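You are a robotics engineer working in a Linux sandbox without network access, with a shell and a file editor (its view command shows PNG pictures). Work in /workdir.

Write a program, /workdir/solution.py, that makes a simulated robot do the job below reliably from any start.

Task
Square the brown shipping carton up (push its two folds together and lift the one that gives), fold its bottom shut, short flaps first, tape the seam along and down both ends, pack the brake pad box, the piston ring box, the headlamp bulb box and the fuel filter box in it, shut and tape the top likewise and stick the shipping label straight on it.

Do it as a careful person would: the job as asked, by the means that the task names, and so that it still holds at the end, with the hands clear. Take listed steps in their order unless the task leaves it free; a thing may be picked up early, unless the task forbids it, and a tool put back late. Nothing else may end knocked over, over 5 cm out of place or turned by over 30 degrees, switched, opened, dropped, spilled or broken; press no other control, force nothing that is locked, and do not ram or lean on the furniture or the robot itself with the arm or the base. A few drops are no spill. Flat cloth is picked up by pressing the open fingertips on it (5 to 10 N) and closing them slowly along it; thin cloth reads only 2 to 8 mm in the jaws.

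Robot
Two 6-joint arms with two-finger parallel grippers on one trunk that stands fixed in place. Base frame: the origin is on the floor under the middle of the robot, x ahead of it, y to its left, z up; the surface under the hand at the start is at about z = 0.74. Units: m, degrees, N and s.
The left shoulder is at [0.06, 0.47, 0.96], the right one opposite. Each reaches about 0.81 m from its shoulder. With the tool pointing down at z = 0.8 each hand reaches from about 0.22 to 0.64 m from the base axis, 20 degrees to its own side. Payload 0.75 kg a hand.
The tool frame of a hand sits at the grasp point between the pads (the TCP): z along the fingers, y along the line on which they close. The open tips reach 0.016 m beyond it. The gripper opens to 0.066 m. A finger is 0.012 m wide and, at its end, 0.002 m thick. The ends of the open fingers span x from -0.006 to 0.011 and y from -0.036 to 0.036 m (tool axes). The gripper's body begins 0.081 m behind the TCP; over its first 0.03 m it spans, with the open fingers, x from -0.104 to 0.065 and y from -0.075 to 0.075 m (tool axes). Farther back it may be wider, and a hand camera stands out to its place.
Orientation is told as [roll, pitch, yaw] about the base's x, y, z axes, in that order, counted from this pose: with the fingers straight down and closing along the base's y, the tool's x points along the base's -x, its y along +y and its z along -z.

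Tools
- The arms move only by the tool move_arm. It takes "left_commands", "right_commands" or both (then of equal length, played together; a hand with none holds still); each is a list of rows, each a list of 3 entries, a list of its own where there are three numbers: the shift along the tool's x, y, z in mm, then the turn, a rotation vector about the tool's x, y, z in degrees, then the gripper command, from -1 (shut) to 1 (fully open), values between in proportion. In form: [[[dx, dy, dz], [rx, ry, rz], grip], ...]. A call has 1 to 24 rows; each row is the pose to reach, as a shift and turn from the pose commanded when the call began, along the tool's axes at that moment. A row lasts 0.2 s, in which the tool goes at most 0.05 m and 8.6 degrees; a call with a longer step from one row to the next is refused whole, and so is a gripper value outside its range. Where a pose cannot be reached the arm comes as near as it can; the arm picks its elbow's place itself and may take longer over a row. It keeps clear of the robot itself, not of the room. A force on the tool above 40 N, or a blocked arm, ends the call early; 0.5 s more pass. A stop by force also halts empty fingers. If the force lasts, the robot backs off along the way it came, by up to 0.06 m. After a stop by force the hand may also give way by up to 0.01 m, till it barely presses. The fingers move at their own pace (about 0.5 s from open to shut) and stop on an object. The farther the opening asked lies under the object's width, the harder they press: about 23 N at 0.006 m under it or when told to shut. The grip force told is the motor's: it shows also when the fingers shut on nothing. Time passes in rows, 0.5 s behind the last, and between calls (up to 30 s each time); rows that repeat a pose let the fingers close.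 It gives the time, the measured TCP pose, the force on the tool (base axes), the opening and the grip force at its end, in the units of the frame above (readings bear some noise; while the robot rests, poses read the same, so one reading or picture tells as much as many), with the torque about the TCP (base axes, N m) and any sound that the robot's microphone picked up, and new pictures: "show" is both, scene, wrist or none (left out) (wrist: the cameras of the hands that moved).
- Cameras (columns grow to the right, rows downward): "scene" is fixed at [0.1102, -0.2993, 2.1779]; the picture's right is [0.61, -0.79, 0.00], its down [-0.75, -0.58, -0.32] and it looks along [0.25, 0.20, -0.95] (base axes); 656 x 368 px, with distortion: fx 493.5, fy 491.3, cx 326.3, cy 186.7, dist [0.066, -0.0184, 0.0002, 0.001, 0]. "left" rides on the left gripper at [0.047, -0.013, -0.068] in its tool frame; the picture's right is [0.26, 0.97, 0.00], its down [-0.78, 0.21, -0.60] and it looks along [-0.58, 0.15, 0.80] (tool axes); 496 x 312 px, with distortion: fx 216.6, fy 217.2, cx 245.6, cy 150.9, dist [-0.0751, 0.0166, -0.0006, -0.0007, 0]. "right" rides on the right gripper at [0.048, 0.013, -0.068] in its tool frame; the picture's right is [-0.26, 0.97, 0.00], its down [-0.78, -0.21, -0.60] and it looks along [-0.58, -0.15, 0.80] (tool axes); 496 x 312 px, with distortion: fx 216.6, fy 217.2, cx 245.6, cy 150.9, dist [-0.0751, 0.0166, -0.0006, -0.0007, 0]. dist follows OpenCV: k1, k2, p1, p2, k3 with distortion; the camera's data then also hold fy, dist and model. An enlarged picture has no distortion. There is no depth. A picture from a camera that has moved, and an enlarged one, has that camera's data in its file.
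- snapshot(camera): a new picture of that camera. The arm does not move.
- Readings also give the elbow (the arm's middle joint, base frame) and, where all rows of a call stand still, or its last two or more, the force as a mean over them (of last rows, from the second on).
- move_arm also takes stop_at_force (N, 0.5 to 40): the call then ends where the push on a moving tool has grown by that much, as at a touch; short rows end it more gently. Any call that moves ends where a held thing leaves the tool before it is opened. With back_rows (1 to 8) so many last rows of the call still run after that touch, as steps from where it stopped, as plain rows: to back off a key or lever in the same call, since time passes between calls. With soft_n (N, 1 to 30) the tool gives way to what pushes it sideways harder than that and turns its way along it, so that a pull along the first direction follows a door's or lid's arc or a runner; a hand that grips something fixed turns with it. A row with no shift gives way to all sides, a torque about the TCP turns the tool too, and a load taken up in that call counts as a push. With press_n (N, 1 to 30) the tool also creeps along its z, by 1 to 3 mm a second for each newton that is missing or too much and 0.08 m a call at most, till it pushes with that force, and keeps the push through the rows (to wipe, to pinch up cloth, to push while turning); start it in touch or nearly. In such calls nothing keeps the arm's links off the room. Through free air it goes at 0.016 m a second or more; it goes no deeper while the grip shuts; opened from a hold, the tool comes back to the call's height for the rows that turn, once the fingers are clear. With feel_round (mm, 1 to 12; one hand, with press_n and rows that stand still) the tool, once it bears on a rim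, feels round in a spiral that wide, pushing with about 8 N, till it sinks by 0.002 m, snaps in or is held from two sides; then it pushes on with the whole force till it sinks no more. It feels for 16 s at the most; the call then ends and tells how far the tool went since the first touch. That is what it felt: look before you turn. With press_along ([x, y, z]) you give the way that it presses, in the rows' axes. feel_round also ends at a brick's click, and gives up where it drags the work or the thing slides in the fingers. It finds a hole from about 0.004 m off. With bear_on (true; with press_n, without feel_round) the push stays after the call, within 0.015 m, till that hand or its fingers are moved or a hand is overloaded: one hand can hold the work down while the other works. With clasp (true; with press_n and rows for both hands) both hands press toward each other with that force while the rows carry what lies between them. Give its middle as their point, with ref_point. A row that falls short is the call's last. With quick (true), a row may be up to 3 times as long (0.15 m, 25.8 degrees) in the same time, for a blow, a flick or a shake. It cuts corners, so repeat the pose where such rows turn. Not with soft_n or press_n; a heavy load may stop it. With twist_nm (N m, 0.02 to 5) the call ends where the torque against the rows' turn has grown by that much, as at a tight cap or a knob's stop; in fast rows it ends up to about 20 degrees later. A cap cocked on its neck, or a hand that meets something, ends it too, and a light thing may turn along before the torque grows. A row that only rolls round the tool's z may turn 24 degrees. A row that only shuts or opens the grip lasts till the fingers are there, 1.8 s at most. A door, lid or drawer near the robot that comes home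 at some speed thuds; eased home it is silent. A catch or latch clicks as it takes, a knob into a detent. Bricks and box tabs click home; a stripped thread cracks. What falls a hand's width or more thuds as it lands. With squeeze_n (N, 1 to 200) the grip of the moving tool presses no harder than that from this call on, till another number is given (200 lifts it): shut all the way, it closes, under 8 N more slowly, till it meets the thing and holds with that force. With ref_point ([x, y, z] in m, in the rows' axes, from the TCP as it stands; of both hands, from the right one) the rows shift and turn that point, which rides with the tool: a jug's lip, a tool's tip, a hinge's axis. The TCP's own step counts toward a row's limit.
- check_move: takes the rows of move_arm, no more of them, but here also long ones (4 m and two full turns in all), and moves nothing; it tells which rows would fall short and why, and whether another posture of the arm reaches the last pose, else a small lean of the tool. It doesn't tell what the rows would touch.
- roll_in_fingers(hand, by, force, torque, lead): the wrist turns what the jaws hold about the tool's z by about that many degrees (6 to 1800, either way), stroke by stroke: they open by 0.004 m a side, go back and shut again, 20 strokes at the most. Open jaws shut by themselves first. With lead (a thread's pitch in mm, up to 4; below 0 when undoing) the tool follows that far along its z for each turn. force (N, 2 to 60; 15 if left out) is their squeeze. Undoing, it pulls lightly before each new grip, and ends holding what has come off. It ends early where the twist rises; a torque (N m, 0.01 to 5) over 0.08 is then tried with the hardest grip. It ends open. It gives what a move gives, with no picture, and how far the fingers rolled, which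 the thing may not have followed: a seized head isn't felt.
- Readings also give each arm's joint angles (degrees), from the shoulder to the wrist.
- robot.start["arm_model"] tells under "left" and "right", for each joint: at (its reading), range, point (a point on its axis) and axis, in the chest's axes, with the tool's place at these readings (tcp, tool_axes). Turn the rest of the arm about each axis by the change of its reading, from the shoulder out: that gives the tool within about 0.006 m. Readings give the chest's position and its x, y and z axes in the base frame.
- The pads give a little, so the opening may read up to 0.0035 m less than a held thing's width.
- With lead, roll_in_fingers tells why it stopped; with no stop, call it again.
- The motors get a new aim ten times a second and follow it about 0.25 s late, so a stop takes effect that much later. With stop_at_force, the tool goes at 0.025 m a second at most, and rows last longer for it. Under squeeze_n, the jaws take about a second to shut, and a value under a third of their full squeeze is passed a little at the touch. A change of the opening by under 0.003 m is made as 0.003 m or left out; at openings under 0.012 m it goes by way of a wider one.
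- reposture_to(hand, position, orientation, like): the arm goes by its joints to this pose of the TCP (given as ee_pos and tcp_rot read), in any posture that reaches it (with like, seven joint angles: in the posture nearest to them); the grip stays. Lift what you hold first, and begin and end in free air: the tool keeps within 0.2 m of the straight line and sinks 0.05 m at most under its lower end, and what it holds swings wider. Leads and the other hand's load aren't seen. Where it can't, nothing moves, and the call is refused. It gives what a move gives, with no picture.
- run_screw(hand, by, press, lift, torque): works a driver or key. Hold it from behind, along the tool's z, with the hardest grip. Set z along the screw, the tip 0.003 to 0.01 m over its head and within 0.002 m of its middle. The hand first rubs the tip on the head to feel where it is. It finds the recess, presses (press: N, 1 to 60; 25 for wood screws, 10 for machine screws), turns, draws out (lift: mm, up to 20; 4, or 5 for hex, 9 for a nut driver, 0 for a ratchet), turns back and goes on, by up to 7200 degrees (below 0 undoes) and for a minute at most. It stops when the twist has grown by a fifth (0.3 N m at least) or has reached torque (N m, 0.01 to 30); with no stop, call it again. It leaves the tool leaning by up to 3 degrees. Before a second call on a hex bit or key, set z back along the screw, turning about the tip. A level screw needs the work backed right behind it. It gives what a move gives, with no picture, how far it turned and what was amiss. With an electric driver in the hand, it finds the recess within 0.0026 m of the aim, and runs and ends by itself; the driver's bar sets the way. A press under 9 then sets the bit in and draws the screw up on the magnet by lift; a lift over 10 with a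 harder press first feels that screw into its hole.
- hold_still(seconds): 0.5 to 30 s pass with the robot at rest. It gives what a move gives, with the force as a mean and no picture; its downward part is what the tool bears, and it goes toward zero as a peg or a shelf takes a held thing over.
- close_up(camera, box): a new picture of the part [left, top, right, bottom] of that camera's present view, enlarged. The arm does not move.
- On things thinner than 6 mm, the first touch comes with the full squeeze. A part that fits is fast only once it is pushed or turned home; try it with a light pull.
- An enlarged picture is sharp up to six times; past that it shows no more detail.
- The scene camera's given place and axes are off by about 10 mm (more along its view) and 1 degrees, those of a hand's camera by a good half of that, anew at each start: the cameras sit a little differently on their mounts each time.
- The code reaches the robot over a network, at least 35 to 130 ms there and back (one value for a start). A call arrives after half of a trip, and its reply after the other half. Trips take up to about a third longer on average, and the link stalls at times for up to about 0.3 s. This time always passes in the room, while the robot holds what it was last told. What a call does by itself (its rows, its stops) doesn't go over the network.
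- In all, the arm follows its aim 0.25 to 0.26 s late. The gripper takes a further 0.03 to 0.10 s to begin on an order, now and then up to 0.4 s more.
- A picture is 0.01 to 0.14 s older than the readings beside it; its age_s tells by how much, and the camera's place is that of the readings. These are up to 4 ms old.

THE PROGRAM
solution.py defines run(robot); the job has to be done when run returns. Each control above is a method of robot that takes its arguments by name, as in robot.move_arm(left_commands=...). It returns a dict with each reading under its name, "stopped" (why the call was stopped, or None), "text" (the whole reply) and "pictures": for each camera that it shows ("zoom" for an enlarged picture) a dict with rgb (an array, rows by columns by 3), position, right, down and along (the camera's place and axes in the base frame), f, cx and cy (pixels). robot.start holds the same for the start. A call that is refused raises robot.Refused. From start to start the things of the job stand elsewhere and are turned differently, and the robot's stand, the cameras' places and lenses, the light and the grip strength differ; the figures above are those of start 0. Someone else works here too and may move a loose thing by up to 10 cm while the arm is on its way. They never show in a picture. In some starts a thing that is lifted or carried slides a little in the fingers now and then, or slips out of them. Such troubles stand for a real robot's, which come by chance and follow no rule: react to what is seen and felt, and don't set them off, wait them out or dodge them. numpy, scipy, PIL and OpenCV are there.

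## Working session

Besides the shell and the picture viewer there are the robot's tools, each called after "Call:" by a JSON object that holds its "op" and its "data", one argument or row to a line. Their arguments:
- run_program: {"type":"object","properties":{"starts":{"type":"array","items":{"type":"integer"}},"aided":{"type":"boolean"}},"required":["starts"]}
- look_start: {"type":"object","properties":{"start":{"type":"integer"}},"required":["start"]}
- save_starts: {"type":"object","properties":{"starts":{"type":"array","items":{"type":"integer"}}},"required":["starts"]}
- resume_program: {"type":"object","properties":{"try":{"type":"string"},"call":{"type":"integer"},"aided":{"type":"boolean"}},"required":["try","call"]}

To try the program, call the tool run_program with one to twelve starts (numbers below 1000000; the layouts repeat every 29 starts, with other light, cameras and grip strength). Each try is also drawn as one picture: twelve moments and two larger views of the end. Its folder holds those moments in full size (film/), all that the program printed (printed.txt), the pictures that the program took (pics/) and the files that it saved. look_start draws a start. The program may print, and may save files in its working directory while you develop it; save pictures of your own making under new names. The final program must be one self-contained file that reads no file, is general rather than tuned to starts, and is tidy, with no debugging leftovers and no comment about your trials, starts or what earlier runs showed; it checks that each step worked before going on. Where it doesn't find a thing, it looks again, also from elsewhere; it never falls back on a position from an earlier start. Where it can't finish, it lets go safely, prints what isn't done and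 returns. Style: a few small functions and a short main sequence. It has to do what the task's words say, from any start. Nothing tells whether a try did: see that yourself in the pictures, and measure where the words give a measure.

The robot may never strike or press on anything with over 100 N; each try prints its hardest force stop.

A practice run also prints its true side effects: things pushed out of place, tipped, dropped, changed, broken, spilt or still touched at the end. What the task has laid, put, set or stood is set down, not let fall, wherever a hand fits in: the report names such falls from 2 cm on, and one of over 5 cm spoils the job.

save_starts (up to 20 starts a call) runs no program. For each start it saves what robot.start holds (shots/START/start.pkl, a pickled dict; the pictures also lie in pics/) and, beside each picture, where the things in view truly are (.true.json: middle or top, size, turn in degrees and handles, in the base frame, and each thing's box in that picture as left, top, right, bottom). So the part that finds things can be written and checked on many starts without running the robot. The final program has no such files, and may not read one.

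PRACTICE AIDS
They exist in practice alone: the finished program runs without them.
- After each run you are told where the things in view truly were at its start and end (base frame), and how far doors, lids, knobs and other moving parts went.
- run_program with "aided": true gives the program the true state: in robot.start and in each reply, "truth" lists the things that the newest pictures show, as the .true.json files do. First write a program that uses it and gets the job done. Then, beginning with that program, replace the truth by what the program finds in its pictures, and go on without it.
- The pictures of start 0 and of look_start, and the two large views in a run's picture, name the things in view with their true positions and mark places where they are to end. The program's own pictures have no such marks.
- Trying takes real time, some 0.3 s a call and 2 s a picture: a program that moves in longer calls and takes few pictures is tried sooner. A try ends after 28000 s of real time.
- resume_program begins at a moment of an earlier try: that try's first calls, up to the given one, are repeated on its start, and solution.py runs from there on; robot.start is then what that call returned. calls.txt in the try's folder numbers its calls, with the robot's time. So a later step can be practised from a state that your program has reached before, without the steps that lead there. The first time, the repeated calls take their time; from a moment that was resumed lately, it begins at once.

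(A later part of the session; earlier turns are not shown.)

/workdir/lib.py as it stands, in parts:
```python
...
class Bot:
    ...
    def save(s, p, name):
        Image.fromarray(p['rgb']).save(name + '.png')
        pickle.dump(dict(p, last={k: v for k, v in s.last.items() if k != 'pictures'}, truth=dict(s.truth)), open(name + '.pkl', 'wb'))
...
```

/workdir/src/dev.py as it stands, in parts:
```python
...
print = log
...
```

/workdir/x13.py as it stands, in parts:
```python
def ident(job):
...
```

```bash
cd /workdir; cat src/things.py; cat src/dev.py; cat b.py
```

```text
# ---------------------------------------------------------------- the things

NEAR, FAR, RIGHT_FLAP, LEFT_FLAP = range(4)
LONG_FLAPS = {LEFT: LEFT_FLAP, RIGHT: RIGHT_FLAP}
FLAP, FACE, FLOOR = 0.086, 0.053, -0.045
BOARD = TABLE + 0.009
BRAKE, RING, BULB, FILTER = 'brake pad box', 'piston ring box', 'headlamp bulb box', 'fuel filter box'
GOODS = {BRAKE: vec(0.085, 0.052, 0.03), RING: vec(0.075, 0.055, 0.022),
         BULB: vec(0.078, 0.04, 0.04), FILTER: vec(0.088, 0.038, 0.038)}
LABEL = vec(0.114, 0.076)
# The gun's frame lies in its roller, with x from the handle to the roller and z up when it lies on its side.
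GUN_HANDLE = vec(-0.234, 0.035, 0)
GUN_GRIP = pose(vec(-0.184, 0.035, -0.018), lean(0, 10, 180))
GUN_HELD = pose(vec(-0.191, 0.042, -0.018), lean(0, 44, 180))  # lifted, it swings until the handle rests on the hand


@dataclass(frozen=True)
class Carton:
    """The carton, with the end that is worked on up or, when it lies, toward the robot."""
    x: float
    y: float
    az: float
    shear: float = 90
    lying: bool = False
    based: bool = False  # whether the other end is shut
    flaps: tuple = (0, 0, 0, 0)

    @property
    def level(self):
        """The frame in its middle with x along the seam and z up."""
        height = 0.004 + 0.085 * np.sin(np.radians(self.shear)) if self.lying else FACE if self.based else 0.137
        return pose(vec(self.x, self.y, TABLE + height), turn(Z, self.az))

    @property
    def frame(self):
        """The frame in its middle with x along the seam and z toward the end that is worked on."""
        return self.level @ pose(0 * Z, turn(X, -90 * self.lying))

    @property
    def half_length(self):
        return 0.124 + 0.085 * abs(np.cos(np.radians(self.shear)))

    def point(self, along, across, up):
        return at(self.level, (along, across, up))

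    def hinge(self, flap):
        """The frame in the middle of a flap's hinge, with x out of the carton and y along the hinge."""
        side = 1 if flap in (FAR, LEFT_FLAP) else -1
        if flap in (NEAR, FAR):
            middle, out = vec(0.12 * side, 0, 0.047), self.shear - 90 * side
        else:
            middle, out = 0.085 * side * heading(self.shear) + 0.051 * Z, 90 * side
        return self.frame @ pose(middle + 0.002 * heading(out), turn(Z, out))

    def on_flap(self, flap, angle, radius, off=0.0):
        """A point this far from a flap's hinge and `off` its outer face, were it folded by this angle."""
        return at(self.hinge(flap), turn(Y, -angle) @ vec(off, 0, radius))

    def bounds(self):
        skew, spread = np.radians(self.shear), FLAP * np.sin(np.radians(max(0, -min(self.flaps))))
        top = FACE + (0 if min(self.flaps) > 85 else FLAP)
        bottom = FACE + (0 if self.based else FLAP)
        return (backed(self.frame, (bottom - top) / 2),
                vec(self.half_length, 0.004 + 0.085 * np.sin(skew) + spread, (top + bottom) / 2))


# ================================================================ development shim (not in the final program)
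import pickle, base64, builtins, traceback, time
from PIL import Image
np.set_printoptions(precision=3, suppress=True, linewidth=220)
TRUTH, FRESH, DEV = {}, {}, dict(n=0, step='', shots=0)
def log(*a):
    with open('log.txt', 'a') as f: builtins.print(*a, file=f)
print = log

class Spy:
    """Wraps the robot: counts calls, keeps the truth, saves pictures."""
    def __init__(s, robot): s.robot, s.start, s.Refused = robot, robot.start, robot.Refused; s.note(robot.start)
    def note(s, r):
        if 'left_ee_pos' in r: DEV['last'] = {k: v for k, v in r.items() if k != 'pictures'}
        if r.get('truth') and r.get('pictures'):
            FRESH.clear(); FRESH.update({t['name'].replace('brown shipping carton ', ''): t for t in r['truth']}); TRUTH.update(FRESH)
        return r
    def __getattr__(s, name):
        def f(**k):
            DEV['n'] += 1
            try: r = s.note(getattr(s.robot, name)(**k))
            except s.Refused as e: log('   REFUSED', DEV['n'], name, str(e)[:300]); raise
            extra = [l for l in r.get('text', '').split('\n') if not l.startswith(('left_', 'right_', 'chest', 'time_s', 'stops so', 'left joints allow', 'right joints allow')) and l.strip()]
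            if extra and name not in ('snapshot', 'close_up') and not all(l.startswith('heard') for l in extra): log('   NOTE', DEV['n'], ' | '.join(extra)[:300])
            return r
        return f

def native():
    """Carton from the truth: frame (x to left wall, y to back wall, z to top), shear, flap angles."""
    s = TRUTH['left wall']['now']
    for k in ('back wall', 'right wall', 'left wall'):
        if k in FRESH: s = 180 - FRESH[k]['now'] if k == 'back wall' else FRESH[k]['now']
    e = vec(-np.cos(np.radians(s)), np.sin(np.radians(s)), 0); o = vec(e[1], -e[0], 0)
    mid = {'left': .12 * X + .002 * o, 'right': -.12 * X - .002 * o, 'back': .085 * e + .002 * Y, 'front': -.085 * e - .002 * Y}
    A, B = [], []
    for src in (FRESH, TRUTH):
        for w, p in mid.items():
            if w + ' wall' in src: A.append(p); B.append(src[w + ' wall']['centre'])
            for end, sg in (('top', 1), ('bottom', -1)):
                if f'{w} {end} flap' in src: A.append(p + sg * Z * (.047 if w in ('left', 'right') else .051)); B.append(src[f'{w} {end} flap']['pivot'])
        if len(A) >= 4: break
    A, B = np.array(A), np.array(B)
    R = Rotation.align_vectors(B - B.mean(0), A - A.mean(0))[0].as_matrix()
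    return pose(B.mean(0) - R @ A.mean(0), R), s

def true_carton(based, guess=None):
    N, s = native(); end = 'top' if based else 'bottom'
    lying = abs(N[2, 2]) < .7
    up = N[:3, 2] * (1 if based else -1)
    if not lying and up[2] < 0: end = 'bottom' if based else 'top'; up = -up
    sx = 1 if N[:3, 0] @ heading(60) > 0 else -1
    x = N[:3, 0] * sx; sy = 1 if np.cross(up, x) @ N[:3, 1] > 0 else -1
    names = ('right', 'left')[::sx] + ('front', 'back')[::sy]
    fl = tuple(TRUTH.get(f'{w} {end} flap', {}).get('now', 0) for w in names)
    if guess is not None and not lying: fl = tuple(f if f'{w} {end} flap' in FRESH else g for f, g, w in zip(fl, guess.flaps, names))
    DEV['tilt'] = round(np.degrees(np.arcsin(abs(N[2, 2])) if lying else np.arccos(min(1, abs(N[2, 2])))), 1); DEV['z'] = N[2, 3].round(3)
    return Carton(N[0, 3], N[1, 3], azimuth(x), s if sx * sy < 0 else 180 - s, lying, based and end == 'top', fl)

def true_gun(y=Y):
    if 'red tape gun' not in TRUTH:
        t = TRUTH['shipping label']; L = pose(vec(*t['centre'][:2], .778), turn(Z, t['yaw'] + 90)); return L @ pose(vec(-.155, -.164, 0) - GUN_HANDLE)
    t = TRUTH['red tape gun']; h = np.array(t['handles'][0]); d = unit(np.array(t['centre']) - h)
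    z = unit(np.cross(d, y)); R = np.column_stack([d, np.cross(z, d), z]) @ turn(Z, -10.25)
    return pose(h - R @ GUN_HANDLE, R)

def show(c): return f'({c.x:.3f},{c.y:.3f}) az {c.az:.0f} sh {c.shear:.0f}{" lying" * bool(c.lying)}{" based" * bool(c.based)}' + (f' tilt {DEV.get("tilt")} z {DEV.get("z")}' if DEV.get('tilt', 0) > .5 else '') + (f' fl {np.round(c.flaps).astype(int)}' if max(abs(f - 90) for f in c.flaps) > 1.5 else '')

def inside(c):
    out = []
    for k in GOODS:
        if k in TRUTH and c.based:
            p = at(inv(c.frame), TRUTH[k]['centre'])
            if abs(p[0]) < .15 and abs(p[1]) < .12: out.append(f'{k.split()[-2]}{"" if k in FRESH else "?"} {(p * 1000).round().astype(int)} y{wrapped(TRUTH[k]["yaw"] - c.az, 180):.0f}' + (f' t{TRUTH[k]["tilt"]}' if TRUTH[k]['tilt'] else ''))
    return ' '.join(out)

def changed(t):
    t = t.replace('?', '').replace('-0', '0'); same = t == DEV.get('inside'); DEV['inside'] = t; return '' if same else t

class TruthSight:
    def __init__(s, robot): s.robot = robot; s.view = robot.snapshot(camera='scene')['pictures']['scene']
    def hidden(s, points, centres, radii):
        eye = s.view['position']; d = points - eye; L = norm(d, axis=1); d /= L[:, None]
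        t = np.clip(d @ (centres - eye).T, 0, L[:, None])
        return (norm(eye + d[:, None] * t[..., None] - centres, axis=-1) < radii + .02).any(1)
    def shot(s, tag, centre=None, size=.3):
        p = s.robot.snapshot(camera='scene')['pictures']['scene']; fresh = dict(FRESH); out = dict(scene=p)
        if centre is not None and SAVE:
            d = centre - p['position']; u = vec(d @ p['right'], d @ p['down']) / (d @ p['along']) * p['f'] + (p['cx'], p['cy']); r = size / norm(d) * p['f']
            H, W = p['rgb'].shape[:2]
            out['zoom'] = s.robot.close_up(camera='scene', box=[int(max(0, u[0] - r)), int(max(0, u[1] - r * .75)), int(min(W, u[0] + r)), int(min(H, u[1] + r * .75))])['pictures']['zoom']
            FRESH.update(fresh)
        if SAVE:
            name = f'{DEV["n"]:04d}_{DEV["step"]}_{tag}'; Image.fromarray(out.get('zoom', p)['rgb']).save(name + '.png')
            pickle.dump(dict(out, truth=dict(TRUTH), fresh=dict(FRESH), last=DEV['last'], guess=DEV.get('guess')), open(name + '.pkl', 'wb'))
    def carton(s, guess, *others):
        DEV['guess'] = [dict(g.__dict__) for g in (guess, *others)]
        s.shot('carton', guess.level[:3, 3]); c = true_carton(guess.based or any(o.based for o in others), guess); log(DEV['n'], 'look', show(c), inside(c)); return c
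    def flat_carton(s): s.shot('flat'); return true_carton(False)
    def gun(s): s.shot('gun'); return true_gun()
    def held_gun(s, guess): DEV['guess'] = guess; s.shot('held', at(guess, (-.08, .03, 0)), .2); return true_gun(guess[:3, 1])
    def goods(s):
        s.shot('goods'); return {k: pose(TRUTH[k]['centre'], turn(Z, TRUTH[k]['yaw'])) for k in GOODS}
    def box(s, k):
        DEV['guess'] = k; s.shot('box', vec(*TRUTH[k]['centre']), .15); return pose(TRUTH[k]['centre'], turn(Z, TRUTH[k]['yaw']))
    def label(s):
        t = TRUTH['shipping label']; return pose(t['centre'], turn(Z, t['yaw'] + 90))
if 'Sight' not in globals() or USE_TRUTH: Sight = TruthSight

def see(job, tag, size=.2, up=.06):
    if "DRY" in globals(): return
    global SAVE; was, SAVE = SAVE, True; TruthSight.shot(job.sight, tag, job.carton.level[:3, 3] + up * Z, size); SAVE = was

def probe(arms, tag=''):
    job = DEV['job']
    if 'DRY' in globals(): return
    arms.robot.snapshot(camera='scene'); c = true_carton(job.carton.based); S = inv(c.level); r = arms.reading
    hands = [f'{h[0].upper()} {(at(S, arms.pose(h)[:3, 3]) * 1000).round().astype(int)} F{(S[:3, :3] @ r[h + "_ft_force"]).round().astype(int)} g{arms.opening(h) * 1000:.0f}' for h in SIDE]
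    now = show(c); same = now == DEV.get('shown'); DEV['shown'] = now
    hands = [t for h, t in zip(SIDE, hands) if DEV.get(h) is None or norm(DEV[h] - arms.pose(h)[:3, 3]) > .002]; DEV.update({h: arms.pose(h)[:3, 3] for h in SIDE})
    if DEV['step'] == 'tape_seam': hands = []
    log(' ', DEV['n'], tag, *hands, '' if same else now, changed(inside(c)) if DEV['step'] == 'pack' else '', *([DEV['extra'](arms, c)] if DEV.get('extra') else []))

def gun_extra(arms, c):
    if arms.opening(LEFT) > .05 or arms.opening(LEFT) < .01 or 'red tape gun' not in FRESH: return ''
    G = inv(c.frame) @ true_gun(-arms.pose(LEFT)[:3, 1]); x = G[:3, 0]; H = inv(true_gun(-arms.pose(LEFT)[:3, 1])) @ arms.pose(LEFT)
    h = ' '.join(l[7:] for l in arms.reading['text'].splitlines() if l.startswith('heard'))
    E = at(inv(c.frame) @ arms.pose(LEFT), arms.tool[LEFT])
    return f'GUN {(G[:3, 3] * 1000).round().astype(int)} est {(E * 1000).round().astype(int)} lean {np.degrees(np.arctan2(-x[0], -x[2])):.0f} side {np.degrees(np.arcsin(-x[1])):.0f} piv {np.degrees(np.arctan2(H[0, 2], -H[2, 2])):.0f} tw {np.degrees(np.arcsin(H[1, 2])):.0f} F{(c.frame[:3, :3].T @ arms.reading["left_ft_force"]).round().astype(int)} d{(following(LEFT, arms.aim[LEFT], arms.joints(LEFT)) - arms.joints(LEFT)).round().astype(int)} {h}'
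def label_extra(arms, c):
    l = FRESH.get('shipping label')
    return l and f"LABEL {(at(inv(c.frame), l['centre']) * 1000).round().astype(int)} yaw {wrapped(l['yaw'] + 90 - c.az, 180):.0f} tilt {l['tilt']}"
DEV['extra'] = lambda arms, c: (label_extra if 'label' in DEV['step'] else gun_extra)(arms, c)

_play = Arms.play
def play(s, rows, **o):
    if DEV['step'] not in VERBOSE or 'DRY' in globals(): return _play(s, rows, **o)
    n = len(next(iter(rows.values())))
    for k in range(0, n, CHUNK):
        try: _play(s, {h: f[k:k + CHUNK] for h, f in rows.items()}, **o)
        finally:
            if not DEV.get('quiet'): probe(s)
Arms.play = play
_reach = Arms.reach
def reach(s, *a, **k):
    DEV['quiet'] = True
    try: _reach(s, *a, **k)
    finally: DEV['quiet'] = False
    if DEV['step'] in VERBOSE: probe(s, 'reached')
Arms.reach = reach
_swing = Arms.swing
def swing(s, *a, **k):
    DEV['quiet'] = True
    try: _swing(s, *a, **k)
    finally: DEV['quiet'] = False
Arms.swing = swing

def run(robot):
    robot = Spy(robot); job = DEV['job'] = Job(robot); first = 0
    if 'STATE' in globals():
        st = pickle.loads(base64.b64decode(STATE)); first = st['k']; DEV['n'] += st['n']
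        job.__dict__.update(st['job']); job.arms.__dict__.update(st['arms']); TRUTH.update({**st['truth'], **TRUTH})
        if job.carton: job.carton = Carton(**job.carton)
        if 'sight' in st and not USE_TRUTH: job.sight.__dict__.update(st['sight'])
    for k, step in list(enumerate(STEPS + (None,)))[first:]:
        j = {a: b for a, b in job.__dict__.items() if a not in ('arms', 'sight')}
        if job.carton: j['carton'] = dict(job.carton.__dict__)
        with open('state.pkl', 'ab') as f: pickle.dump(dict(k=k, n=DEV['n'], job=j, truth=dict(TRUTH), q={h: job.arms.joints(h) for h in SIDE}, arms={a: b for a, b in job.arms.__dict__.items() if a not in ('robot', 'reading')}, sight={a: b for a, b in job.sight.__dict__.items() if a not in ('robot', 'arms', 'view')}), f)
        if step is None or k > LAST: break
        DEV['step'] = step.__name__; log(f'== {k} {step.__name__} call {DEV["n"]} t={job.arms.reading["time_s"]}')
        try: step(job)
        except Exception: log(traceback.format_exc()[-400:]); break
    log('== end call', DEV['n'], 't', job.arms.reading['time_s'])
#!/usr/bin/env python3
"""Builds solution.py for development: b.py [-r RUN[:START] STEP] [-l LAST] [-v step,step] [-c CHUNK] [-s] [-p] [-x extra.py]"""
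import argparse, glob, pickle, base64, os
a = argparse.ArgumentParser(); a.add_argument('-r', nargs=2); a.add_argument('-l', type=int, default=99); a.add_argument('-v', default='none'); a.add_argument('-c', type=int, default=24)
a.add_argument('-s', action='store_true'); a.add_argument('-p', action='store_true'); a.add_argument('-x'); a.add_argument('-o', default='solution.py'); a = a.parse_args()
R = lambda f: open('/workdir/src/' + f).read() if os.path.exists('/workdir/src/' + f) else ''
head = f'\nVERBOSE, CHUNK, LAST, SAVE, USE_TRUTH = {a.v.split(",")!r}, {a.c}, {a.l}, {a.s}, {not a.p}\n'
if a.r:
    n, _, st = a.r[0].partition(":"); d = glob.glob(f"/workdir/runs/{int(n):03d}_" + (f"start{st}" if st else "*"))[0]; f = open(d + '/state.pkl', 'rb'); got = None
    while True:
        try: s = pickle.load(f)
        except EOFError: break
        if s['k'] == int(a.r[1]): got = s
    head += 'STATE = ' + repr(base64.b64encode(pickle.dumps(got))) + '\n'; print('resume', os.path.basename(d), 'call', got['n'])
open('/workdir/' + a.o, 'w').write(R('core.py') + R('things.py') + R('see.py') + R('job.py') + head + R('dev.py') + (open(a.x).read() if a.x else ''))
```

```bash
cd /workdir; cat src/job.py | head -330
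```

```text
# ---------------------------------------------------------------- the job

class Job:
    """The robot and what is known of its things."""

    def __init__(self, robot):
        self.arms, self.sight = Arms(robot), Sight(robot)
        self.carton = self.place = self.gun_home = self.held = self.label = self.goods = self.board = None
        self.arms.obstacles = {'table and boards': (pose(vec(0, 0, TABLE)), vec(2, 2, 0.07)),
                               'stand': (pose(vec(-0.1, 0, TABLE)), vec(0.27, 0.6, 0.1)),
                               'back of the table': (pose(vec(0.9, 0, TABLE)), vec(0.2, 1, 0.25))}

    def clear_view(self, frame, half, hands=SIDE):
        """Swings arms aside until they hide nothing of this box from the scene camera."""
        points = at(frame, half * np.array(list(product((-1, 0, 1), repeat=3))))
        for hand in hands:
            now = self.arms.joints(hand)
            choices = [raised(now, up) - vec(out, 0, 0, 0, 0, 0) for out in range(0, int(now[0]) + 80, 12) for up in (0, 15, 35)]
            choices = [now] + [joints for joints in choices if self.arms.clearance(hand, [joints]) > 0.04]
            self.arms.swing(hand, min(choices, key=lambda joints: self.sight.hidden(points, *arm_balls(hand, joints)).sum()))

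    def expect(self, **changes):
        self.carton = replace(self.carton, **changes)
        self.arms.obstacles['carton'] = self.carton.bounds()

    def look(self, *others, hands=SIDE):
        """Measures the carton anew; it stands as expected or in one of these other ways."""
        frame, half = self.carton.bounds()
        self.clear_view(frame, half + 0.01, hands)
        self.carton = self.sight.carton(self.carton, *others)
        self.expect()
        return self.carton

    def until(self, done, action, what, tries=3):
        """Repeats an action until its check passes."""
        for _ in range(tries):
            if done():
                return
            try:
                action()
            except Trouble as trouble:
                print(f'Trying again to {what}: {trouble}')
                self.arms.withdraw()
        if not done():
            raise Trouble(f'could not {what}')


def work_place(gun, distance):
    """A place on the table beside the tape board that both arms reach, side on to the left shoulder."""
    handle = at(gun, GUN_HANDLE)
    places = [vec(x, y, 0.96) for x in np.arange(max(0.345, handle[0] - 0.022), 0.5, 0.005)
              for y in handle[1] - np.arange(0.235, 0.4, 0.005)]
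    best = min(places, key=lambda place: 3 * abs(norm(place - SHOULDER[LEFT]) - distance) + abs(place[0] - 0.38)
               + 5 * max(norm(place - SHOULDER[RIGHT]) - 0.635, 0))
    return dict(x=best[0], y=best[1], az=azimuth(best - SHOULDER[LEFT]) + 99)


def board_under(goods):
    """The frame and half size of the board that the spares stand on in two rows."""
    places = np.array([frame[:3, 3] for frame in goods.values()])
    length = unit((places[2:].mean(0) - places[:2].mean(0)) * (1, 1, 0))
    return pose(places.mean(0) + 0.01 * length, turn(Z, azimuth(length))), vec(0.17, 0.105, 0.05)


def survey(job):
    job.clear_view(pose(vec(0.47, -0.02, TABLE)), vec(0.15, 0.55, 0.02))
    job.carton, job.gun_home, job.label = job.sight.flat_carton(), job.sight.gun(), job.sight.label()
    job.goods = job.sight.goods()
    job.place, job.board = work_place(job.gun_home, 0.52), board_under(job.goods)
    job.expect()


def to_gun(job, point):
    return GUN_HANDLE[1] - at(inv(job.gun_home), point)[1]


class Squeeze:
    """Where the hands go as the lying carton opens, with its left fold drawn away from the tape gun."""

    def __init__(self, job):
        self.arms, self.carton = job.arms, job.carton
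        self.along = heading(self.carton.az)
        self.pitch = turn(self.along, -12)  # hands in line with the forearms give way less
        self.first = vec(self.carton.x, self.carton.y, TABLE) + self.along * self.carton.half_length
        self.first_room = to_gun(job, self.first)

    def room(self, shear):
        gained = 0.2 * (np.cos(np.radians(max(self.carton.shear, 32))) - np.cos(np.radians(shear)))
        return np.clip(self.first_room + gained, self.first_room, max(self.first_room, 0.22))

    def wall(self, shear):
        return Z * np.sin(np.radians(shear)) - self.along * np.cos(np.radians(shear))

    def left_fold(self, shear):
        return self.first - self.along * (self.room(shear) - self.first_room)

    def push(self, shear):
        """The force on the right fold: toward the left fold at first, then down the wall so that nothing slides."""
        squeeze = np.interp(shear, (20, 34, 45, 60, 72, 84), (18, 14.5, 11, 8, 6, 0))
        bearing = np.interp(shear, (70, 84, 105, 135), (0, 14, 12, 5))
        return (squeeze * unit(0.24 * self.along - 0.17 * self.wall(shear))
                + min(bearing, 4) * self.wall(shear + 90) - bearing * self.wall(shear))

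    def left(self, shear, share=1.0):
        """The left fingertips as a stop: leaning on the table, their front edge is level with the crease."""
        tilt = np.interp(self.room(shear), (0.115, 0.145, 0.17, 0.21), (12, 20, 20, 36))
        risen = np.interp(shear, (20, 40), (0, 1))
        frame = pose(self.left_fold(shear) + 0.003 * self.along + 0.005 * risen * Z, self.pitch @ lean(self.carton.az + 180, tilt))
        return self.arms.pushing(LEFT, frame, -share * self.push(min(shear, 70)) * (1, 1, 0) - 7 * (share > 0) * (1 - risen) * Z)

    def right(self, shear, share=1.0):
        """The flank of the right fingers on the other fold, rolling over it as it rises."""
        fold = self.left_fold(shear) - 0.244 * self.along + 0.17 * self.wall(shear) + 0.008 * Z
        frame = pose(fold, self.pitch @ lean(self.carton.az, np.interp(shear, (30, 80), (14, -35)), 90))
        return self.arms.pushing(RIGHT, frame @ pose((0, -0.005, 0.013)), share * self.push(shear))

    def both(self, shear, share=1.0):
        return {LEFT: self.left(shear, share), RIGHT: self.right(shear, share)}

    def parted(self, shear, gap):
        return {hand: shifted(frame, gap * SIDE[hand] * self.along) for hand, frame in self.both(shear, 0).items()}


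def drag(job, shift):
    """Slides the flat carton lengthwise with the left fingertips."""
    arms, along = job.arms, heading(job.carton.az)
    frame = pose(job.carton.point(0.02, 0, 0.007), lean(job.carton.az + 180, 12))
    arms.grip({LEFT: SHUT}, 1)
    arms.travel(LEFT, shifted(frame, 0.04 * Z))
    arms.touch({LEFT: frame})
    arms.move({LEFT: arms.pushing(LEFT, shifted(frame, shift * along), 4 * np.sign(shift) * along - 7 * Z)}, 0.04)
    arms.move({LEFT: [shifted(frame, shift * along + height * Z) for height in (0.005, 0.05)]})


def best_shift(job):
    """How far the flat carton should slide for a fingertip to fit between each fold and the board beside it."""
    def room(shift):
        left, right = (job.carton.point(shift + side * job.carton.half_length, 0, 0) for side in (1, -1))
        corners = [job.carton.point(shift - job.carton.half_length, across, 0) for across in (-0.137, 0.137)]
        return min((to_gun(job, left) - 0.095) / 3, box_distance(right, *job.board) - 0.025,
                   box_distance(corners, *job.board).min() + 0.005, 0.017) - 0.1 * abs(shift)

    return max(np.arange(-0.06, 0.06, 0.003), key=room)


def squeeze_open(job, gap, rise):
    """Pushes the two folds together, lifts the right one and takes it well past square, since card springs back."""
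    arms, squeeze, start = job.arms, Squeeze(job), job.carton.shear
    along, parted = squeeze.along, squeeze.parted(start, gap)

    def push_to(shears, share=1.0):
        """Gives the distance between the hands afterwards."""
        arms.move(together([squeeze.both(shear, share) for shear in shears]), 0.045, 20)
        span = apart(arms.pose(LEFT), arms.pose(RIGHT))[0]
        if span < norm(0.24 * along - 0.17 * squeeze.wall(shears[-1])) - 0.02:
            raise Trouble('a fingertip slipped off its fold')
        return span

    arms.grip({LEFT: SHUT, RIGHT: SHUT}, 1)
    for hand, frame in parted.items():
        arms.travel(hand, shifted(frame, 0.09 * Z), frame, *(squeeze.both(shear)[hand] for shear in sweep(start, 86)))
    arms.reach(lifted(parted, 0.02))
    if start < 5:
        heights = arms.touch(parted)
        hand = max(heights, key=heights.get)
        if heights[hand] > TABLE + 0.008:
            arms.shift({LEFT: 0.07 * Z, RIGHT: 0.07 * Z})
            drag(job, -0.012 * SIDE[hand])
            raise Trouble('no room for a finger beside a fold')
        arms.lag[RIGHT] += rise * Z
    else:
        arms.reach({RIGHT: parted[RIGHT]})
        arms.touch({LEFT: parted[LEFT]})
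    push_to([start], 0.45)
    if start < 20:
        try:
            flat = push_to([start + 7], 0.55)
            push_to([start + 9])
            if flat - push_to([start + 18, start + 32]) < 0.007:
                raise Trouble('the folds did not give')
        except Trouble:
            arms.move(together([squeeze.both(start + 6, 0.45), lifted(parted, 0.008)]), 0.06)
            raise
        start += 38
    push_to(sweep(min(start, 80), 86, 6))
    away = squeeze.left(86, 0)
    arms.move({LEFT: [shifted(away, 0.03 * along + 0.03 * Z), shifted(away, 0.16 * along + 0.17 * Z)]})
    arms.move({RIGHT: [squeeze.right(shear) for shear in sweep(94, 141)]}, 0.05)
    arms.wait(4.5)
    arms.move({RIGHT: [shifted(squeeze.right(135, 0), height * Z) for height in (0.02, 0.12)]}, 0.05)
    middle = squeeze.left_fold(90) - 0.124 * along
    job.expect(x=middle[0], y=middle[1], shear=90)


def square_up(job):
    gaps, rises = cycle((0.008, 0.008, 0.012, 0.012)), cycle((0, 0.005, 0.009))
    if abs(best_shift(job)) > 0.008:
        drag(job, best_shift(job))
    job.until(lambda: abs(job.look().shear - 90) < 7, lambda: squeeze_open(job, next(gaps), next(rises)),
              'square the carton up', tries=10)


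def turn_up(job):
    """Pinches a short flap of the lying carton and stands it at the work place, that end up."""
    arms, carton = job.arms, job.carton
    goal = replace(carton, lying=False, **job.place)
    sagged = replace(goal, shear=90 if goal.based else 78).hinge(NEAR) @ inv(goal.hinge(NEAR))  # its weight skews an open tube
    goal = sagged @ goal.frame
    pinch = pose(carton.on_flap(NEAR, carton.flaps[NEAR], FLAP - 0.03))
    pinch = inv(carton.frame) @ pose(pinch[:3, 3] + 0.02 * Z, lean(carton.az - 90, 45))
    lifted, above = shifted(carton.frame, 0.06 * Z), shifted(goal, 0.04 * Z)
    way = [shifted(blend(lifted, above, share), 0.045 * np.sin(np.pi * share) * Z) @ pinch for share in np.linspace(0, 1, 9)]
    arms.grip({RIGHT: 0.4}, 1)
    arms.travel(RIGHT, backed(carton.frame @ pinch, 0.08), *way)
    arms.reach({RIGHT: backed(carton.frame @ pinch, 0.055)})
    arms.reach({RIGHT: carton.frame @ pinch}, 0.08)
    arms.grip({RIGHT: SHUT})
    arms.move({RIGHT: way}, 0.2, 42)
    arms.move({RIGHT: shifted(goal @ pinch, 0.003 * Z)}, 0.04)
    arms.grip({RIGHT: 0.2})
    arms.move({RIGHT: backed(arms.goal(RIGHT), 0.08)})
    job.expect(lying=False, **job.place)


def stand_up(job):
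    before = job.carton
    job.until(lambda: not job.look(before).lying, lambda: turn_up(job), 'stand the carton up')


def together(steps):
    return {hand: [step[hand] for step in steps] for hand in SIDE}


def lifted(frames, height):
    return {hand: shifted(frame, height * Z) for hand, frame in frames.items()}


def come_down(arms, steps, grip, lift=0.07):
    """Lowers both hands to the first of these pairs of poses, in postures that suit them all."""
    arms.grip({LEFT: grip, RIGHT: grip}, 1)
    for hand, path in together(steps).items():
        arms.travel(hand, shifted(path[0], lift * Z), *path)
    arms.reach(lifted(steps[0], lift / 2 + 0.01))
    arms.reach(steps[0], tolerance=0.004)


def pinching_long_flaps(carton, angle):
    return {hand: carton.hinge(flap) @ pose(0 * Z, turn(Y, -angle)) @ pose((FLAP - 0.026) * Z, lean(-90 * SIDE[hand], -22 * SIDE[hand]))
            for hand, flap in LONG_FLAPS.items()}


def carry_and_spread(job):
    """Pinches both long flaps, takes the carton to the work place, trues it and bends the flaps out of the way."""
    arms, carton = job.arms, job.carton
    goal = replace(carton, shear=90, **job.place)
    past = replace(goal, shear=90 + np.clip(0.8 * (90 - carton.shear), -15, 15))
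    angle = min(np.mean(carton.flaps[2:]), -6)
    found = {hand: pinching_long_flaps(carton, min(carton.flaps[flap], -6))[hand] for hand, flap in LONG_FLAPS.items()}
    steps = [found, lifted(found, 0.02), lifted(pinching_long_flaps(past, angle), 0.02)]
    steps += [pinching_long_flaps(past, bent) for bent in sweep(angle, -48)]
    come_down(arms, steps, 0.4)
    arms.grip({LEFT: SHUT, RIGHT: SHUT})
    arms.move(together(steps[1:]), 0.08)
    arms.wait(4)
    arms.move(together([pinching_long_flaps(goal, bent) for bent in sweep(-48, -28)]), 0.08)
    arms.grip({LEFT: 0.2, RIGHT: 0.2})
    arms.move({hand: backed(arms.goal(hand), 0.07) for hand in SIDE})
    job.expect(shear=90, flaps=(*carton.flaps[:2], -28, -28), **job.place)


def in_place(job):
    carton, place = job.look(), job.place
    return (np.hypot(carton.x - place['x'], carton.y - place['y']) < 0.02 and abs(carton.az - place['az']) < 6
            and abs(carton.shear - 90) < 8 and max(carton.flaps[2:]) < -18)


def spread(job):
    job.until(lambda: in_place(job), lambda: carry_and_spread(job), 'put the carton in place with its long flaps spread')


def bend_in(job):
    """Straddles both short flaps and pushes them in at once, far enough for them to spring back to level."""
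    arms, carton = job.arms, job.carton
    start = min(carton.flaps[:2])

    def width(angle):
        return np.interp(angle, (60, 95), (0.042, 0.024))

    def hands(angle):
        state = replace(carton, shear=np.interp(angle, (5, 60), (carton.shear, 90)))
        radius, tilt = np.interp(angle, (70, 110), (0.064, 0.061)), np.interp(angle, (20, 60, 110, 150), (18, 26, 22, 6))
        return {hand: pose(state.on_flap(flap, angle, radius, 0.002) + 0.008 * heading(state.az + 90),
                           lean(azimuth(-state.hinge(flap)[:3, 0]), tilt, -90 * side)) @ pose(-side * width(angle) / 2 * Y)
                for flap, (hand, side) in zip((FAR, NEAR), SIDE.items())}

    angles = sweep(start - 14, 158, 16)
    come_down(arms, [*map(hands, angles)], opened(width(angles[0])))
    for angle in (*angles[1:], angles[-1]):
        arms.grips.update({hand: opened(width(angle)) for hand in SIDE})
        arms.track(hands(angle))
    arms.wait(3.5)
    arms.relax()
    arms.move(together([*map(hands, sweep(150, 95, 20)), lifted(hands(95), 0.12)]), 0.1)
    job.expect(flaps=(90, 90, *carton.flaps[2:]))


def fold_short_flaps(job):
    job.until(lambda: min(job.look().flaps[:2]) > 85, lambda: bend_in(job), 'fold the short flaps')


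def on_top(job, along, across, az=58, tilt=54):
    """The right hand's pose on the shut carton, coming from its right side."""
    return pose(job.carton.point(along, across, FACE + 0.003), lean(job.carton.az + az, tilt))


def bear_on(arms, frame, force):
    height = max(arms.pose(RIGHT)[2, 3] - frame[2, 3], 0.016)
    arms.reach({RIGHT: shifted(frame, height * Z)}, 0.08, 0.004)
    arms.lag[RIGHT][2] = SAG
    arms.move({RIGHT: [shifted(frame, 0.01 * Z), arms.pushing(RIGHT, frame, -force * Z)]}, 0.04)


def spanning_seam(job):
    return on_top(job, -0.067, 0.003, 40)


def beside_seam(job):
    return on_top(job, -0.01, -0.062)
```

```bash
cd /workdir; cat src/job.py | tail -n +331
```

```text
def bend_shut(job):
    """Folds both long flaps down with fingertips that stand square enough to grip; the right hand then spans the seam."""
    arms, carton = job.arms, job.carton
    askew = azimuth(carton.point(0, 0, 0) - SHOULDER[LEFT]) + 24  # in line with the forearm the wrist would have to flip

    def hands(angle, off=0.003):
        radius, tilt = np.interp(angle, (50, 90), (0.066, 0.056)), np.interp(angle, (0, 60), (66, 42))
        ways = {LEFT: askew, RIGHT: carton.az + np.interp(angle, (20, 80), (72, 58))}
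        return {hand: pose(carton.on_flap(flap, angle, radius, off), lean(ways[hand], tilt)) for hand, flap in LONG_FLAPS.items()}

    def pushes(angle, force):
        return {hand: carton.on_flap(flap, angle, 0, -force) - carton.on_flap(flap, angle, 0) for hand, flap in LONG_FLAPS.items()}

    start = min(carton.flaps[2:])
    angles = sweep(start, 90, 9)
    later = [{**hands(90), RIGHT: frame} for frame in (spanning_seam(job), beside_seam(job))]
    come_down(arms, [hands(start, 0.035), *map(hands, angles), *later], SHUT, 0.08)
    for angle in angles:
        arms.track(hands(angle), pushes(angle, np.interp(angle - start, (0, 30), (1, 4.5))), firm=False)
    last = hands(90)
    arms.track(last, pushes(90, 10))
    job.expect(flaps=(90, 90, 90, 90))
    job.look(hands=[])
    arms.wait(3)
    arms.shift({RIGHT: 0.062 * Z}, 0.05)
    arms.grip({RIGHT: OPEN}, 1)
    bear_on(arms, spanning_seam(job), 12)
    arms.move({LEFT: [shifted(last[LEFT], 0.02 * Z), backed(last[LEFT], 0.12)]})


def fold_long_flaps(job):
    spread(job)
    job.until(lambda: min(job.look(hands=[LEFT]).flaps[2:]) > 78, lambda: bend_shut(job), 'fold the long flaps')


def gun_at(job, along, up, tilt, across=0.0, side=0.0):
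    """The left hand's pose for the gun's roller here on the carton, its handle tilted forward and to the left."""
    upright = np.column_stack([-Z, -X, Y])
    return job.carton.frame @ pose(vec(along, across, up), turn(Y, tilt) @ upright @ turn(Y, side)) @ job.held


def gun_grip(job):
    """The left hand's pose on the lying gun, leant off the carton as far as the hand's width calls for."""
    grip, room = job.gun_home @ GUN_GRIP, to_gun(job, job.carton.point(0.124, 0.089, 0))
    return turned(grip, grip[:3, 3], job.gun_home[:3, 0], -np.interp(room, (0.068, 0.096), (15, 0)))


def gun_way(job):
    """From above the gun's place to the carton's left side."""
    grip = gun_grip(job)
    return [shifted(grip, 0.13 * Z + 0.04 * job.gun_home[:3, 0]), pose(vec(*grip[:2, 3], 1.04), lean(0, 5, 180)),
            gun_at(job, 0.04, 0.1, 10, 0.18)]


def take_gun(job):
    """Lifts the handle in a light grip, so that it swings to its stop on the hand, and only then grips hard."""
    arms, grip, job.held = job.arms, gun_grip(job), GUN_HELD
    way = gun_way(job)
    arms.grip({LEFT: OPEN}, 1)
    arms.travel(LEFT, shifted(grip, 0.12 * Z), grip, *way)
    arms.reach({LEFT: shifted(grip, 0.05 * Z)})
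    arms.reach({LEFT: grip}, 0.06)
    arms.grip({LEFT: SHUT}, 7, squeeze_n=10)
    arms.move({LEFT: [shifted(grip, 0.07 * Z + 0.012 * job.gun_home[:3, 0]), way[0]]}, 0.08)
    arms.grip({LEFT: SHUT}, 4, squeeze_n=200)
    arms.tool[LEFT] = inv(job.held)[:3, 3]
    arms.move({LEFT: way[1:]}, 0.12)


def hover(job, *place):
    """Brings the roller to a place and sees how the gun sits in the hand there."""
    arms = job.arms
    arms.reach({LEFT: gun_at(job, *place)}, 0.1, 0.005)
    job.held = inv(job.sight.held_gun(arms.pose(LEFT) @ inv(job.held))) @ arms.pose(LEFT)
    arms.tool[LEFT] = inv(job.held)[:3, 3]


def put_gun_back(job):
    arms, grip = job.arms, gun_grip(job)
    arms.move({LEFT: gun_way(job)[::-1]}, 0.12)
    arms.tool[LEFT] = 0 * Z
    arms.reach({LEFT: shifted(grip, 0.004 * Z)}, 0.06)
    arms.grip({LEFT: 0.4})
    arms.move({LEFT: shifted(grip, 0.15 * Z)})


def take_hold(job, frame, way, forces):
    """Presses the roller on the card, harder and then to either side, until the tape is heard to take."""
    arms = job.arms
    for aside in np.outer((0, 0.016, -0.016), job.carton.frame[:3, 1]):
        arms.relax([LEFT])
        arms.reach({LEFT: shifted(frame, aside - 0.024 * way)}, 0.08, 0.004)
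        for force in forces:
            arms.heard = ''
            arms.track({LEFT: shifted(frame, aside)}, {LEFT: force * way})
            if 'rip' in arms.heard:
                return aside, force
        arms.move({LEFT: shifted(frame, aside - 0.024 * way)}, 0.08)
    raise Trouble('the tape did not take')


def roll_off(job, frames, way, forces, least=0):
    """Lays tape along these poses until the roller runs off the edge of the face that it presses on."""
    arms, way = job.arms, job.carton.frame[:3, :3] @ way
    aside, force = take_hold(job, frames[0], way, forces)
    depths = []
    for frame in frames:
        arms.track({LEFT: shifted(frame, aside)}, {LEFT: max(force + 1.5, least) * way})
        depths.append(-arms.error(LEFT, frame) @ way)
        if depths[-1] > np.median(depths) + 0.014:
            break
    arms.relax([LEFT])


def tape_top(job, end):
    """From the middle of the seam to one end."""
    start, tilts = (0.035, (20, 10)) if end > 0 else (0.045, (10, 0))
    hover(job, start, 0.095, tilts[0])
    frames = [gun_at(job, start + end * gone, FACE + 0.012, np.interp(gone, (0, 0.06), tilts), 0, 1)
              for gone in np.arange(0, 0.18 - end * start, 0.02)]
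    roll_off(job, frames, -Z, (5, 8, 10), 10)
    job.arms.move({LEFT: gun_at(job, end * 0.165, 0.05, tilts[1])}, 0.08)


def tape_wall(job, end):
    """Down first and then up over the edge, since the roller may be a finger's width higher or lower than the arm reads."""
    tilt, side = (58, 3) if end > 0 else (-6, 0)
    hover(job, end * 0.17, 0.03, tilt, 0, side)
    frames = [gun_at(job, end * 0.136, up, tilt, 0, side) for up in (0.022, 0.008, *np.arange(-0.006, 0.11, 0.015))]
    roll_off(job, frames, -end * X, (3, 5.5, 7, 8.5))
    job.arms.move({LEFT: gun_at(job, end * 0.11, 0.105, tilt, 0, side)}, 0.06)


def tape_seam(job):
    arms = job.arms
    tape_top(job, 1)
    arms.shift({RIGHT: 0.04 * Z})
    arms.grip({RIGHT: SHUT}, 1)
    bear_on(arms, beside_seam(job), 15)
    tape_wall(job, 1)
    tape_top(job, -1)
    tape_wall(job, -1)
    arms.move({LEFT: gun_at(job, -0.06, 0.11, 0, 0.1)}, 0.1, 25)
    arms.shift({RIGHT: 0.07 * Z})


def clasping(middle, az, roll, tilt, gap=0.0):
    """Both hands on the end walls; fingertips hold only when they stand nearly square to the card."""
    aims = {LEFT: turn(X, -50) @ lean(180, tilt - 6, 180), RIGHT: turn(X, -38) @ lean(0, tilt)}
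    return {hand: pose(middle, turn(Z, az) @ turn(X, roll)) @ pose(side * (0.126 + gap) * X, aims[hand]) for hand, side in SIDE.items()}


def lay_down(job):
    """Clasps the taped carton near one side, so that it swings over when lifted, and lays it down open end first."""
    arms, az, first = job.arms, job.carton.az, job.carton.point(0, 0.06, 0.004)
    goal = Carton(0.44, at(job.gun_home, GUN_HANDLE)[1] - 0.32, 90, lying=True, based=True)
    shift = vec(0.39, goal.y, first[2]) - first
    way = [(first, az, 0, 72)] * 2
    way += [(first + share * shift + 0.02 * Z, az + share * (90 - az), 0, 72 + 14 * share) for share in (0, 0.3, 0.6, 1)]
    way += [(vec(x, goal.y, TABLE + height), 90, roll, tilt) for x, height, roll, tilt in (
        (0.405, 0.175, 18, 86), (0.42, 0.192, 36, 86), (0.43, 0.205, 52, 86), (0.44, 0.215, 62, 86),
        (0.44, 0.185, 62, 84), (0.44, 0.16, 62, 80), (0.44, 0.147, 62, 80), (0.44, 0.142, 62, 80))]
    come_down(arms, [clasping(*way[0], 0.025), *(clasping(*step) for step in way)], SHUT, 0.09)
    arms.move(clasping(*way[0]), 0.04)
    for step in way:
        arms.track(clasping(*step), {hand: -9 * side * heading(step[1]) for hand, side in SIDE.items()})
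    arms.move(clasping(*way[-1]), 0.05)
    arms.shift({hand: vec(0, 0.02 * side, 0.008) for hand, side in SIDE.items()}, 0.05)
    arms.move(lifted(clasping(*way[-1][:3], 60, 0.04), 0.1))
    job.carton = goal
    job.expect()


def tip_over(job):
    before, tumbled = job.carton, Carton(0.46, job.carton.y, 90, based=True)
    job.until(lambda: job.look(before, tumbled).based, lambda: lay_down(job), 'tip the carton over')
    job.place = work_place(job.gun_home, 0.555)


def berth(job, name):
    """Where a box is to stand: three lengthwise in a row and the last across them, clear of the short flaps' swing."""
    across, up, az = {BRAKE: (-0.04, 0, 0), RING: (0.04, 0, 0), BULB: (0, 0, 0), FILTER: (0, GOODS[BULB][2], 90)}[name]
    return job.carton.frame @ pose(vec(0, across, FLOOR + up + GOODS[name][2] / 2), turn(Z, az))


def placing(job, name):
    """The hand's pose at a box's berth, leant off the flaps and toward the shoulder, and its hold on the box."""
    box = berth(job, name)
    across = at(inv(job.carton.frame), box[:3, 3])[1]
    top = (GOODS[name][2] / 2 - 0.017) * Z
    if name == FILTER:
        hold = pose(top, lean(0, 0))
        return within_reach(RIGHT, box @ pose(0 * Z, turn(Z, 180)) @ hold), hold
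    hold = pose(top, lean(0, 15))
    return within_reach(RIGHT, box @ pose(abs(across) / 6 * Z, turn(X, 350 * across)) @ hold), hold


def straddle(arms, grip):
    """Lowers the open right hand over a box; if a fingertip comes down on it, the hand tries a little to each side."""
    for aside in (0, 0.007, -0.007, 0.013, -0.013):
        frame = grip @ pose(aside * Y)
        arms.reach({RIGHT: shifted(frame, 0.03 * Z)}, 0.08)
        arms.reach({RIGHT: frame}, 0.05)
        if arms.error(RIGHT, frame)[2] > -0.007:
            return frame
        arms.shift({RIGHT: 0.012 * Z})
    raise Trouble('the fingers did not get past the box')


def pick(job, name, hold, destination):
    arms, box = job.arms, job.goods[name]
    grips = [box @ pose(0 * Z, turn(Z, az)) @ hold for az in (0, 180)]
    goal = postures(RIGHT, destination)[0]
    grip = min(grips, key=lambda grip: 20 * apart(grip, within_reach(RIGHT, shifted(grip, 0.05 * Z)))[1]
               + norm(postures(RIGHT, grip)[0] - goal))
    arms.grip({RIGHT: OPEN}, 1)
    arms.travel(RIGHT, shifted(grip, 0.09 * Z), grip)
    grip = straddle(arms, grip)
    arms.grip({RIGHT: SHUT}, 5)
    if abs(arms.opening(RIGHT) - GOODS[name][1]) > 0.007:
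        arms.grip({RIGHT: OPEN})
        raise Trouble(f'the fingers missed the {name}')
    arms.move({RIGHT: shifted(grip, 0.1 * Z)})


def put_in(job, name):
    arms, (frame, hold) = job.arms, placing(job, name)
    above = shifted(frame, 0.012 * heading(job.carton.az) + (0.985 - frame[2, 3]) * Z)
    if name == BULB:
        part_boxes(job)
    pick(job, name, hold, above)
    arms.travel(RIGHT, above, frame)
    arms.reach({RIGHT: [blend(above, frame, 0.7), shifted(frame, 0.015 * Z)]}, 0.1)
    arms.move({RIGHT: shifted(frame, -0.003 * Z)}, 0.04)
    arms.grip({RIGHT: opened(GOODS[name][1] + 0.014)})
    arms.move({RIGHT: [shifted(frame, 0.03 * Z), above]})


def part_boxes(job):
    """Opens the fingers between the two flat boxes, which slides them to the walls."""
    arms, frame = job.arms, job.carton.frame @ pose((FLOOR + 0.008) * Z, lean(0, 15))
    above = shifted(frame, 0.012 * heading(job.carton.az) + 0.2 * Z)
    arms.grip({RIGHT: SHUT}, 1)
    arms.travel(RIGHT, above, frame)
    arms.reach({RIGHT: [blend(above, frame, 0.7), shifted(frame, 0.03 * Z)]}, 0.1)
    arms.reach({RIGHT: frame}, 0.05)
    for width in (0.02, 0.035, 0.048, 0.02):
        arms.grip({RIGHT: opened(width)}, 1)
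    arms.move({RIGHT: [shifted(frame, 0.03 * Z), above]})


def packed(job, name):
    """Looks at the carton and for a box, and tells whether the one is in the other."""
    job.clear_view(pose(vec(0.48, -0.27, TABLE + 0.06)), vec(0.2, 0.4, 0.06), [RIGHT])
    job.look()
    job.goods[name] = job.sight.box(name)
    return box_distance(job.goods[name][:3, 3], job.carton.frame, vec(0.11, 0.075, 0.035)) < 0


def pack(job):
    for name in GOODS:
        job.until(lambda: packed(job, name), lambda: put_in(job, name), f'pack the {name}', tries=4)


def label_hand(job, hang):
    """The left hand's pose when the label's free end touches the left flap and the rest stands at this angle."""
    end = job.carton.point(-LABEL[0] / 2, 0.038, FACE + 0.003)
    toward = heading(job.carton.az) * np.cos(np.radians(hang)) + Z * np.sin(np.radians(hang))
    return pose(end + (LABEL[0] - 0.012) * toward, lean(job.carton.az - 180, 46, -90))


def take_label(job):
    """Pinches the edge that stands out from the feeder, and brings the label over the carton from its far end."""
    arms, along = job.arms, job.label[:3, 0]
    pinch, over = job.label @ pose(vec(0.012 - LABEL[0] / 2, 0, -0.002), lean(0, 68, -90)), shifted(label_hand(job, 40), 0.03 * Z)
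    before = shifted(pinch, 0.008 * Z - 0.036 * along)
    way = [shifted(pinch, vec(*rise)) for rise in ((-0.02, 0, 0.04), (-0.04, 0, 0.14))]
    way += [pose(blend(way[-1], over, share)[:3, 3], lean((job.carton.az - 180) * share, 68 - 22 * share, -90)) for share in np.linspace(0.1, 1, 10)]
    arms.grip({LEFT: 0.3}, 1)
    arms.travel(LEFT, shifted(before, 0.08 * Z), before, pinch, *way, label_hand(job, 0))
    arms.reach({LEFT: before})
    arms.reach({LEFT: pinch}, 0.05)
    arms.grip({LEFT: SHUT}, 4)
    arms.move({LEFT: way[:2]}, 0.05)
    arms.move({LEFT: way[2:]})
    arms.reach({LEFT: over})
    see(job, 'over', .15)


def stick_label(job):
    arms = job.arms
    for hang in (40, 30, 20, 10, 0):
        arms.track({LEFT: label_hand(job, hang)})
    see(job, 'laid', .15)
    arms.grip({RIGHT: SHUT}, 1)
    above = pose(job.carton.point(-0.035, 0.038, FACE + 0.06), lean(job.carton.az + 58, 42))
    arms.travel(RIGHT, above)
    bear_on(arms, on_top(job, -0.035, 0.038, tilt=40), 8)
    arms.grip({LEFT: -0.7})
    last = label_hand(job, 0)
    arms.move({LEFT: [shifted(last, 0.022 * heading(job.carton.az) + 0.008 * Z),
                      pose(job.carton.point(0.08, 0.08, FACE + 0.08), lean(job.carton.az - 160, 35, -65))]}, 0.04)
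    see(job, 'left', .15)
    for along in (0, 0.04):
        arms.shift({RIGHT: 0.015 * Z})
        bear_on(arms, on_top(job, along, 0.038, tilt=40), 8)
    arms.withdraw()
    job.look()


STEPS = (survey, square_up, stand_up, spread, fold_short_flaps, fold_long_flaps, take_gun, tape_seam, put_gun_back,
         tip_over, stand_up, spread, pack, fold_short_flaps, fold_long_flaps, take_gun, tape_seam, put_gun_back, take_label, stick_label)
```

```bash
cd /workdir; cat x13.py; cat mont.py; python3 - <<'E'
import pickle, numpy as np
from PIL import Image
d = pickle.load(open('runs/130_start0/ident.pkl','rb'))
print(len(d))
for t in d[0]['truth']: print(t)
p = d[0]['pic']; print({k:v for k,v in p.items() if k!='rgb'})
p = d[1]['pic']; print({k:v for k,v in p.items() if k!='rgb'})
Image.fromarray(d[0]['pic']['rgb']).resize((1312,736), Image.BICUBIC).save('v/a.png')
ims=[x['pic']['rgb'] for x in d[1:]]
rows=[np.hstack([ims[k] for k in r]) for r in ((0,3,6),(9,12,15),(22,25,28),(31,36,41))]
Image.fromarray(np.vstack(rows)).save('v/b.png')
E
```

```text
def ident(job):
    arms, rng, out = job.arms, np.random.default_rng(1), []
    out.append(dict(hand='scene', pic=arms.robot.snapshot(camera='scene')['pictures']['scene'], truth=dict(TRUTH)))
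    goods = np.mean([f[:3, 3] for f in job.goods.values()], 0); flat = job.carton.point(0, 0, 0)
    for hand in (RIGHT, LEFT):
        home = arms.joints(hand); n = 0
        while n < 22:
            target = (goods, flat)[n % 2] if hand == RIGHT else (flat, (flat + job.label[:3, 3]) / 2)[n % 2]
            R = lean(azimuth(target - SHOULDER[hand]) + rng.uniform(-70, 70), rng.choice([0, 10, 20, 40, 55]), rng.choice([0, 0, 90, -90, 180]))
            along = R @ vec(-.58, .15 * SIDE[hand], .8)
            if along[2] > -.55: continue
            eye = target + rng.uniform(-.03, .03, 3) - along * rng.uniform(.24, .36)
            f = pose(eye - R @ vec(.047, 0, -.084), R)
            if f[2, 3] < .87 or stretch(hand, f) > .57 or stretch(hand, f) < .25 or f[0, 3] > .55 or f[0, 3] < .22: continue
            q = postures(hand, f)[0]
            if min(*(q - LOWEST), *(HIGHEST - q)) < 6 or abs(q[4]) < 20 or arms.clearance(hand, [q]) < .03: continue
            try:
                arms.swing(hand, q); arms.reach({hand: f}, tolerance=.02); arms.wait(.6)
            except Trouble as t: log(t); continue
            r = arms.robot.snapshot(camera=hand); n += 1
            out.append(dict(hand=hand, pic=r['pictures'][hand], q=arms.joints(hand), aim=following(hand, arms.aim[hand], arms.joints(hand)), pose=arms.pose(hand), truth=dict(TRUTH)))
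            if n in (5, 6): arms.grip({hand: SHUT if n == 5 else OPEN})
        arms.swing(hand, home)
    pickle.dump(out, open('ident.pkl', 'wb'))
STEPS = (survey, ident)
import sys
from PIL import Image, ImageDraw
out,cols=sys.argv[1],int(sys.argv[2])
fs=sys.argv[3:]
sc=1.0
if fs[0].startswith('x'): 
    try: sc=float(fs[0][1:]); fs=fs[1:]
    except: pass
ims=[Image.open(f).convert('RGB') for f in fs]
ims=[i.resize((int(i.width*sc),int(i.height*sc)),Image.LANCZOS) for i in ims]
w=max(i.width for i in ims);h=max(i.height for i in ims)
rows=(len(ims)+cols-1)//cols
M=Image.new('RGB',(w*cols,h*rows))
for k,i in enumerate(ims):
    ImageDraw.Draw(i).text((3,3),fs[k].split('/')[-1],fill=(0,255,255))
    M.paste(i,((k%cols)*w,(k//cols)*h))
M.save(out)
45
brake pad box
inside
piston ring box
headlamp bulb box
fuel filter box
shipping label
left bottom flap
front bottom flap
left wall
back bottom flap
back wall
left top flap
front top flap
back top flap
spares board
red tape gun
{'position': array([ 0.1102, -0.2993,  2.1779]), 'right': array([ 0.6124, -0.7906,  0.    ]), 'down': array([-0.7489, -0.5801, -0.3204]), 'along': array([ 0.2533,  0.1962, -0.9473]), 'f': 493.5, 'cx': 326.3, 'cy': 186.7, 'fy': 491.3, 'dist': array([ 0.066 , -0.0184,  0.0002,  0.001 ,  0.    ]), 'model': 'radial', 'age_s': 0.082}
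{'position': array([ 0.3062, -0.294 ,  1.0401]), 'right': array([0.6866, 0.7042, 0.1803]), 'down': array([ 0.5251, -0.652 ,  0.547 ]), 'along': array([ 0.5027, -0.2809, -0.8176]), 'f': 216.6, 'cx': 245.6, 'cy': 150.9, 'fy': 217.2, 'dist': array([-0.0751,  0.0166, -0.0006, -0.0007,  0.    ]), 'model': 'radial', 'age_s': 0.075}
```

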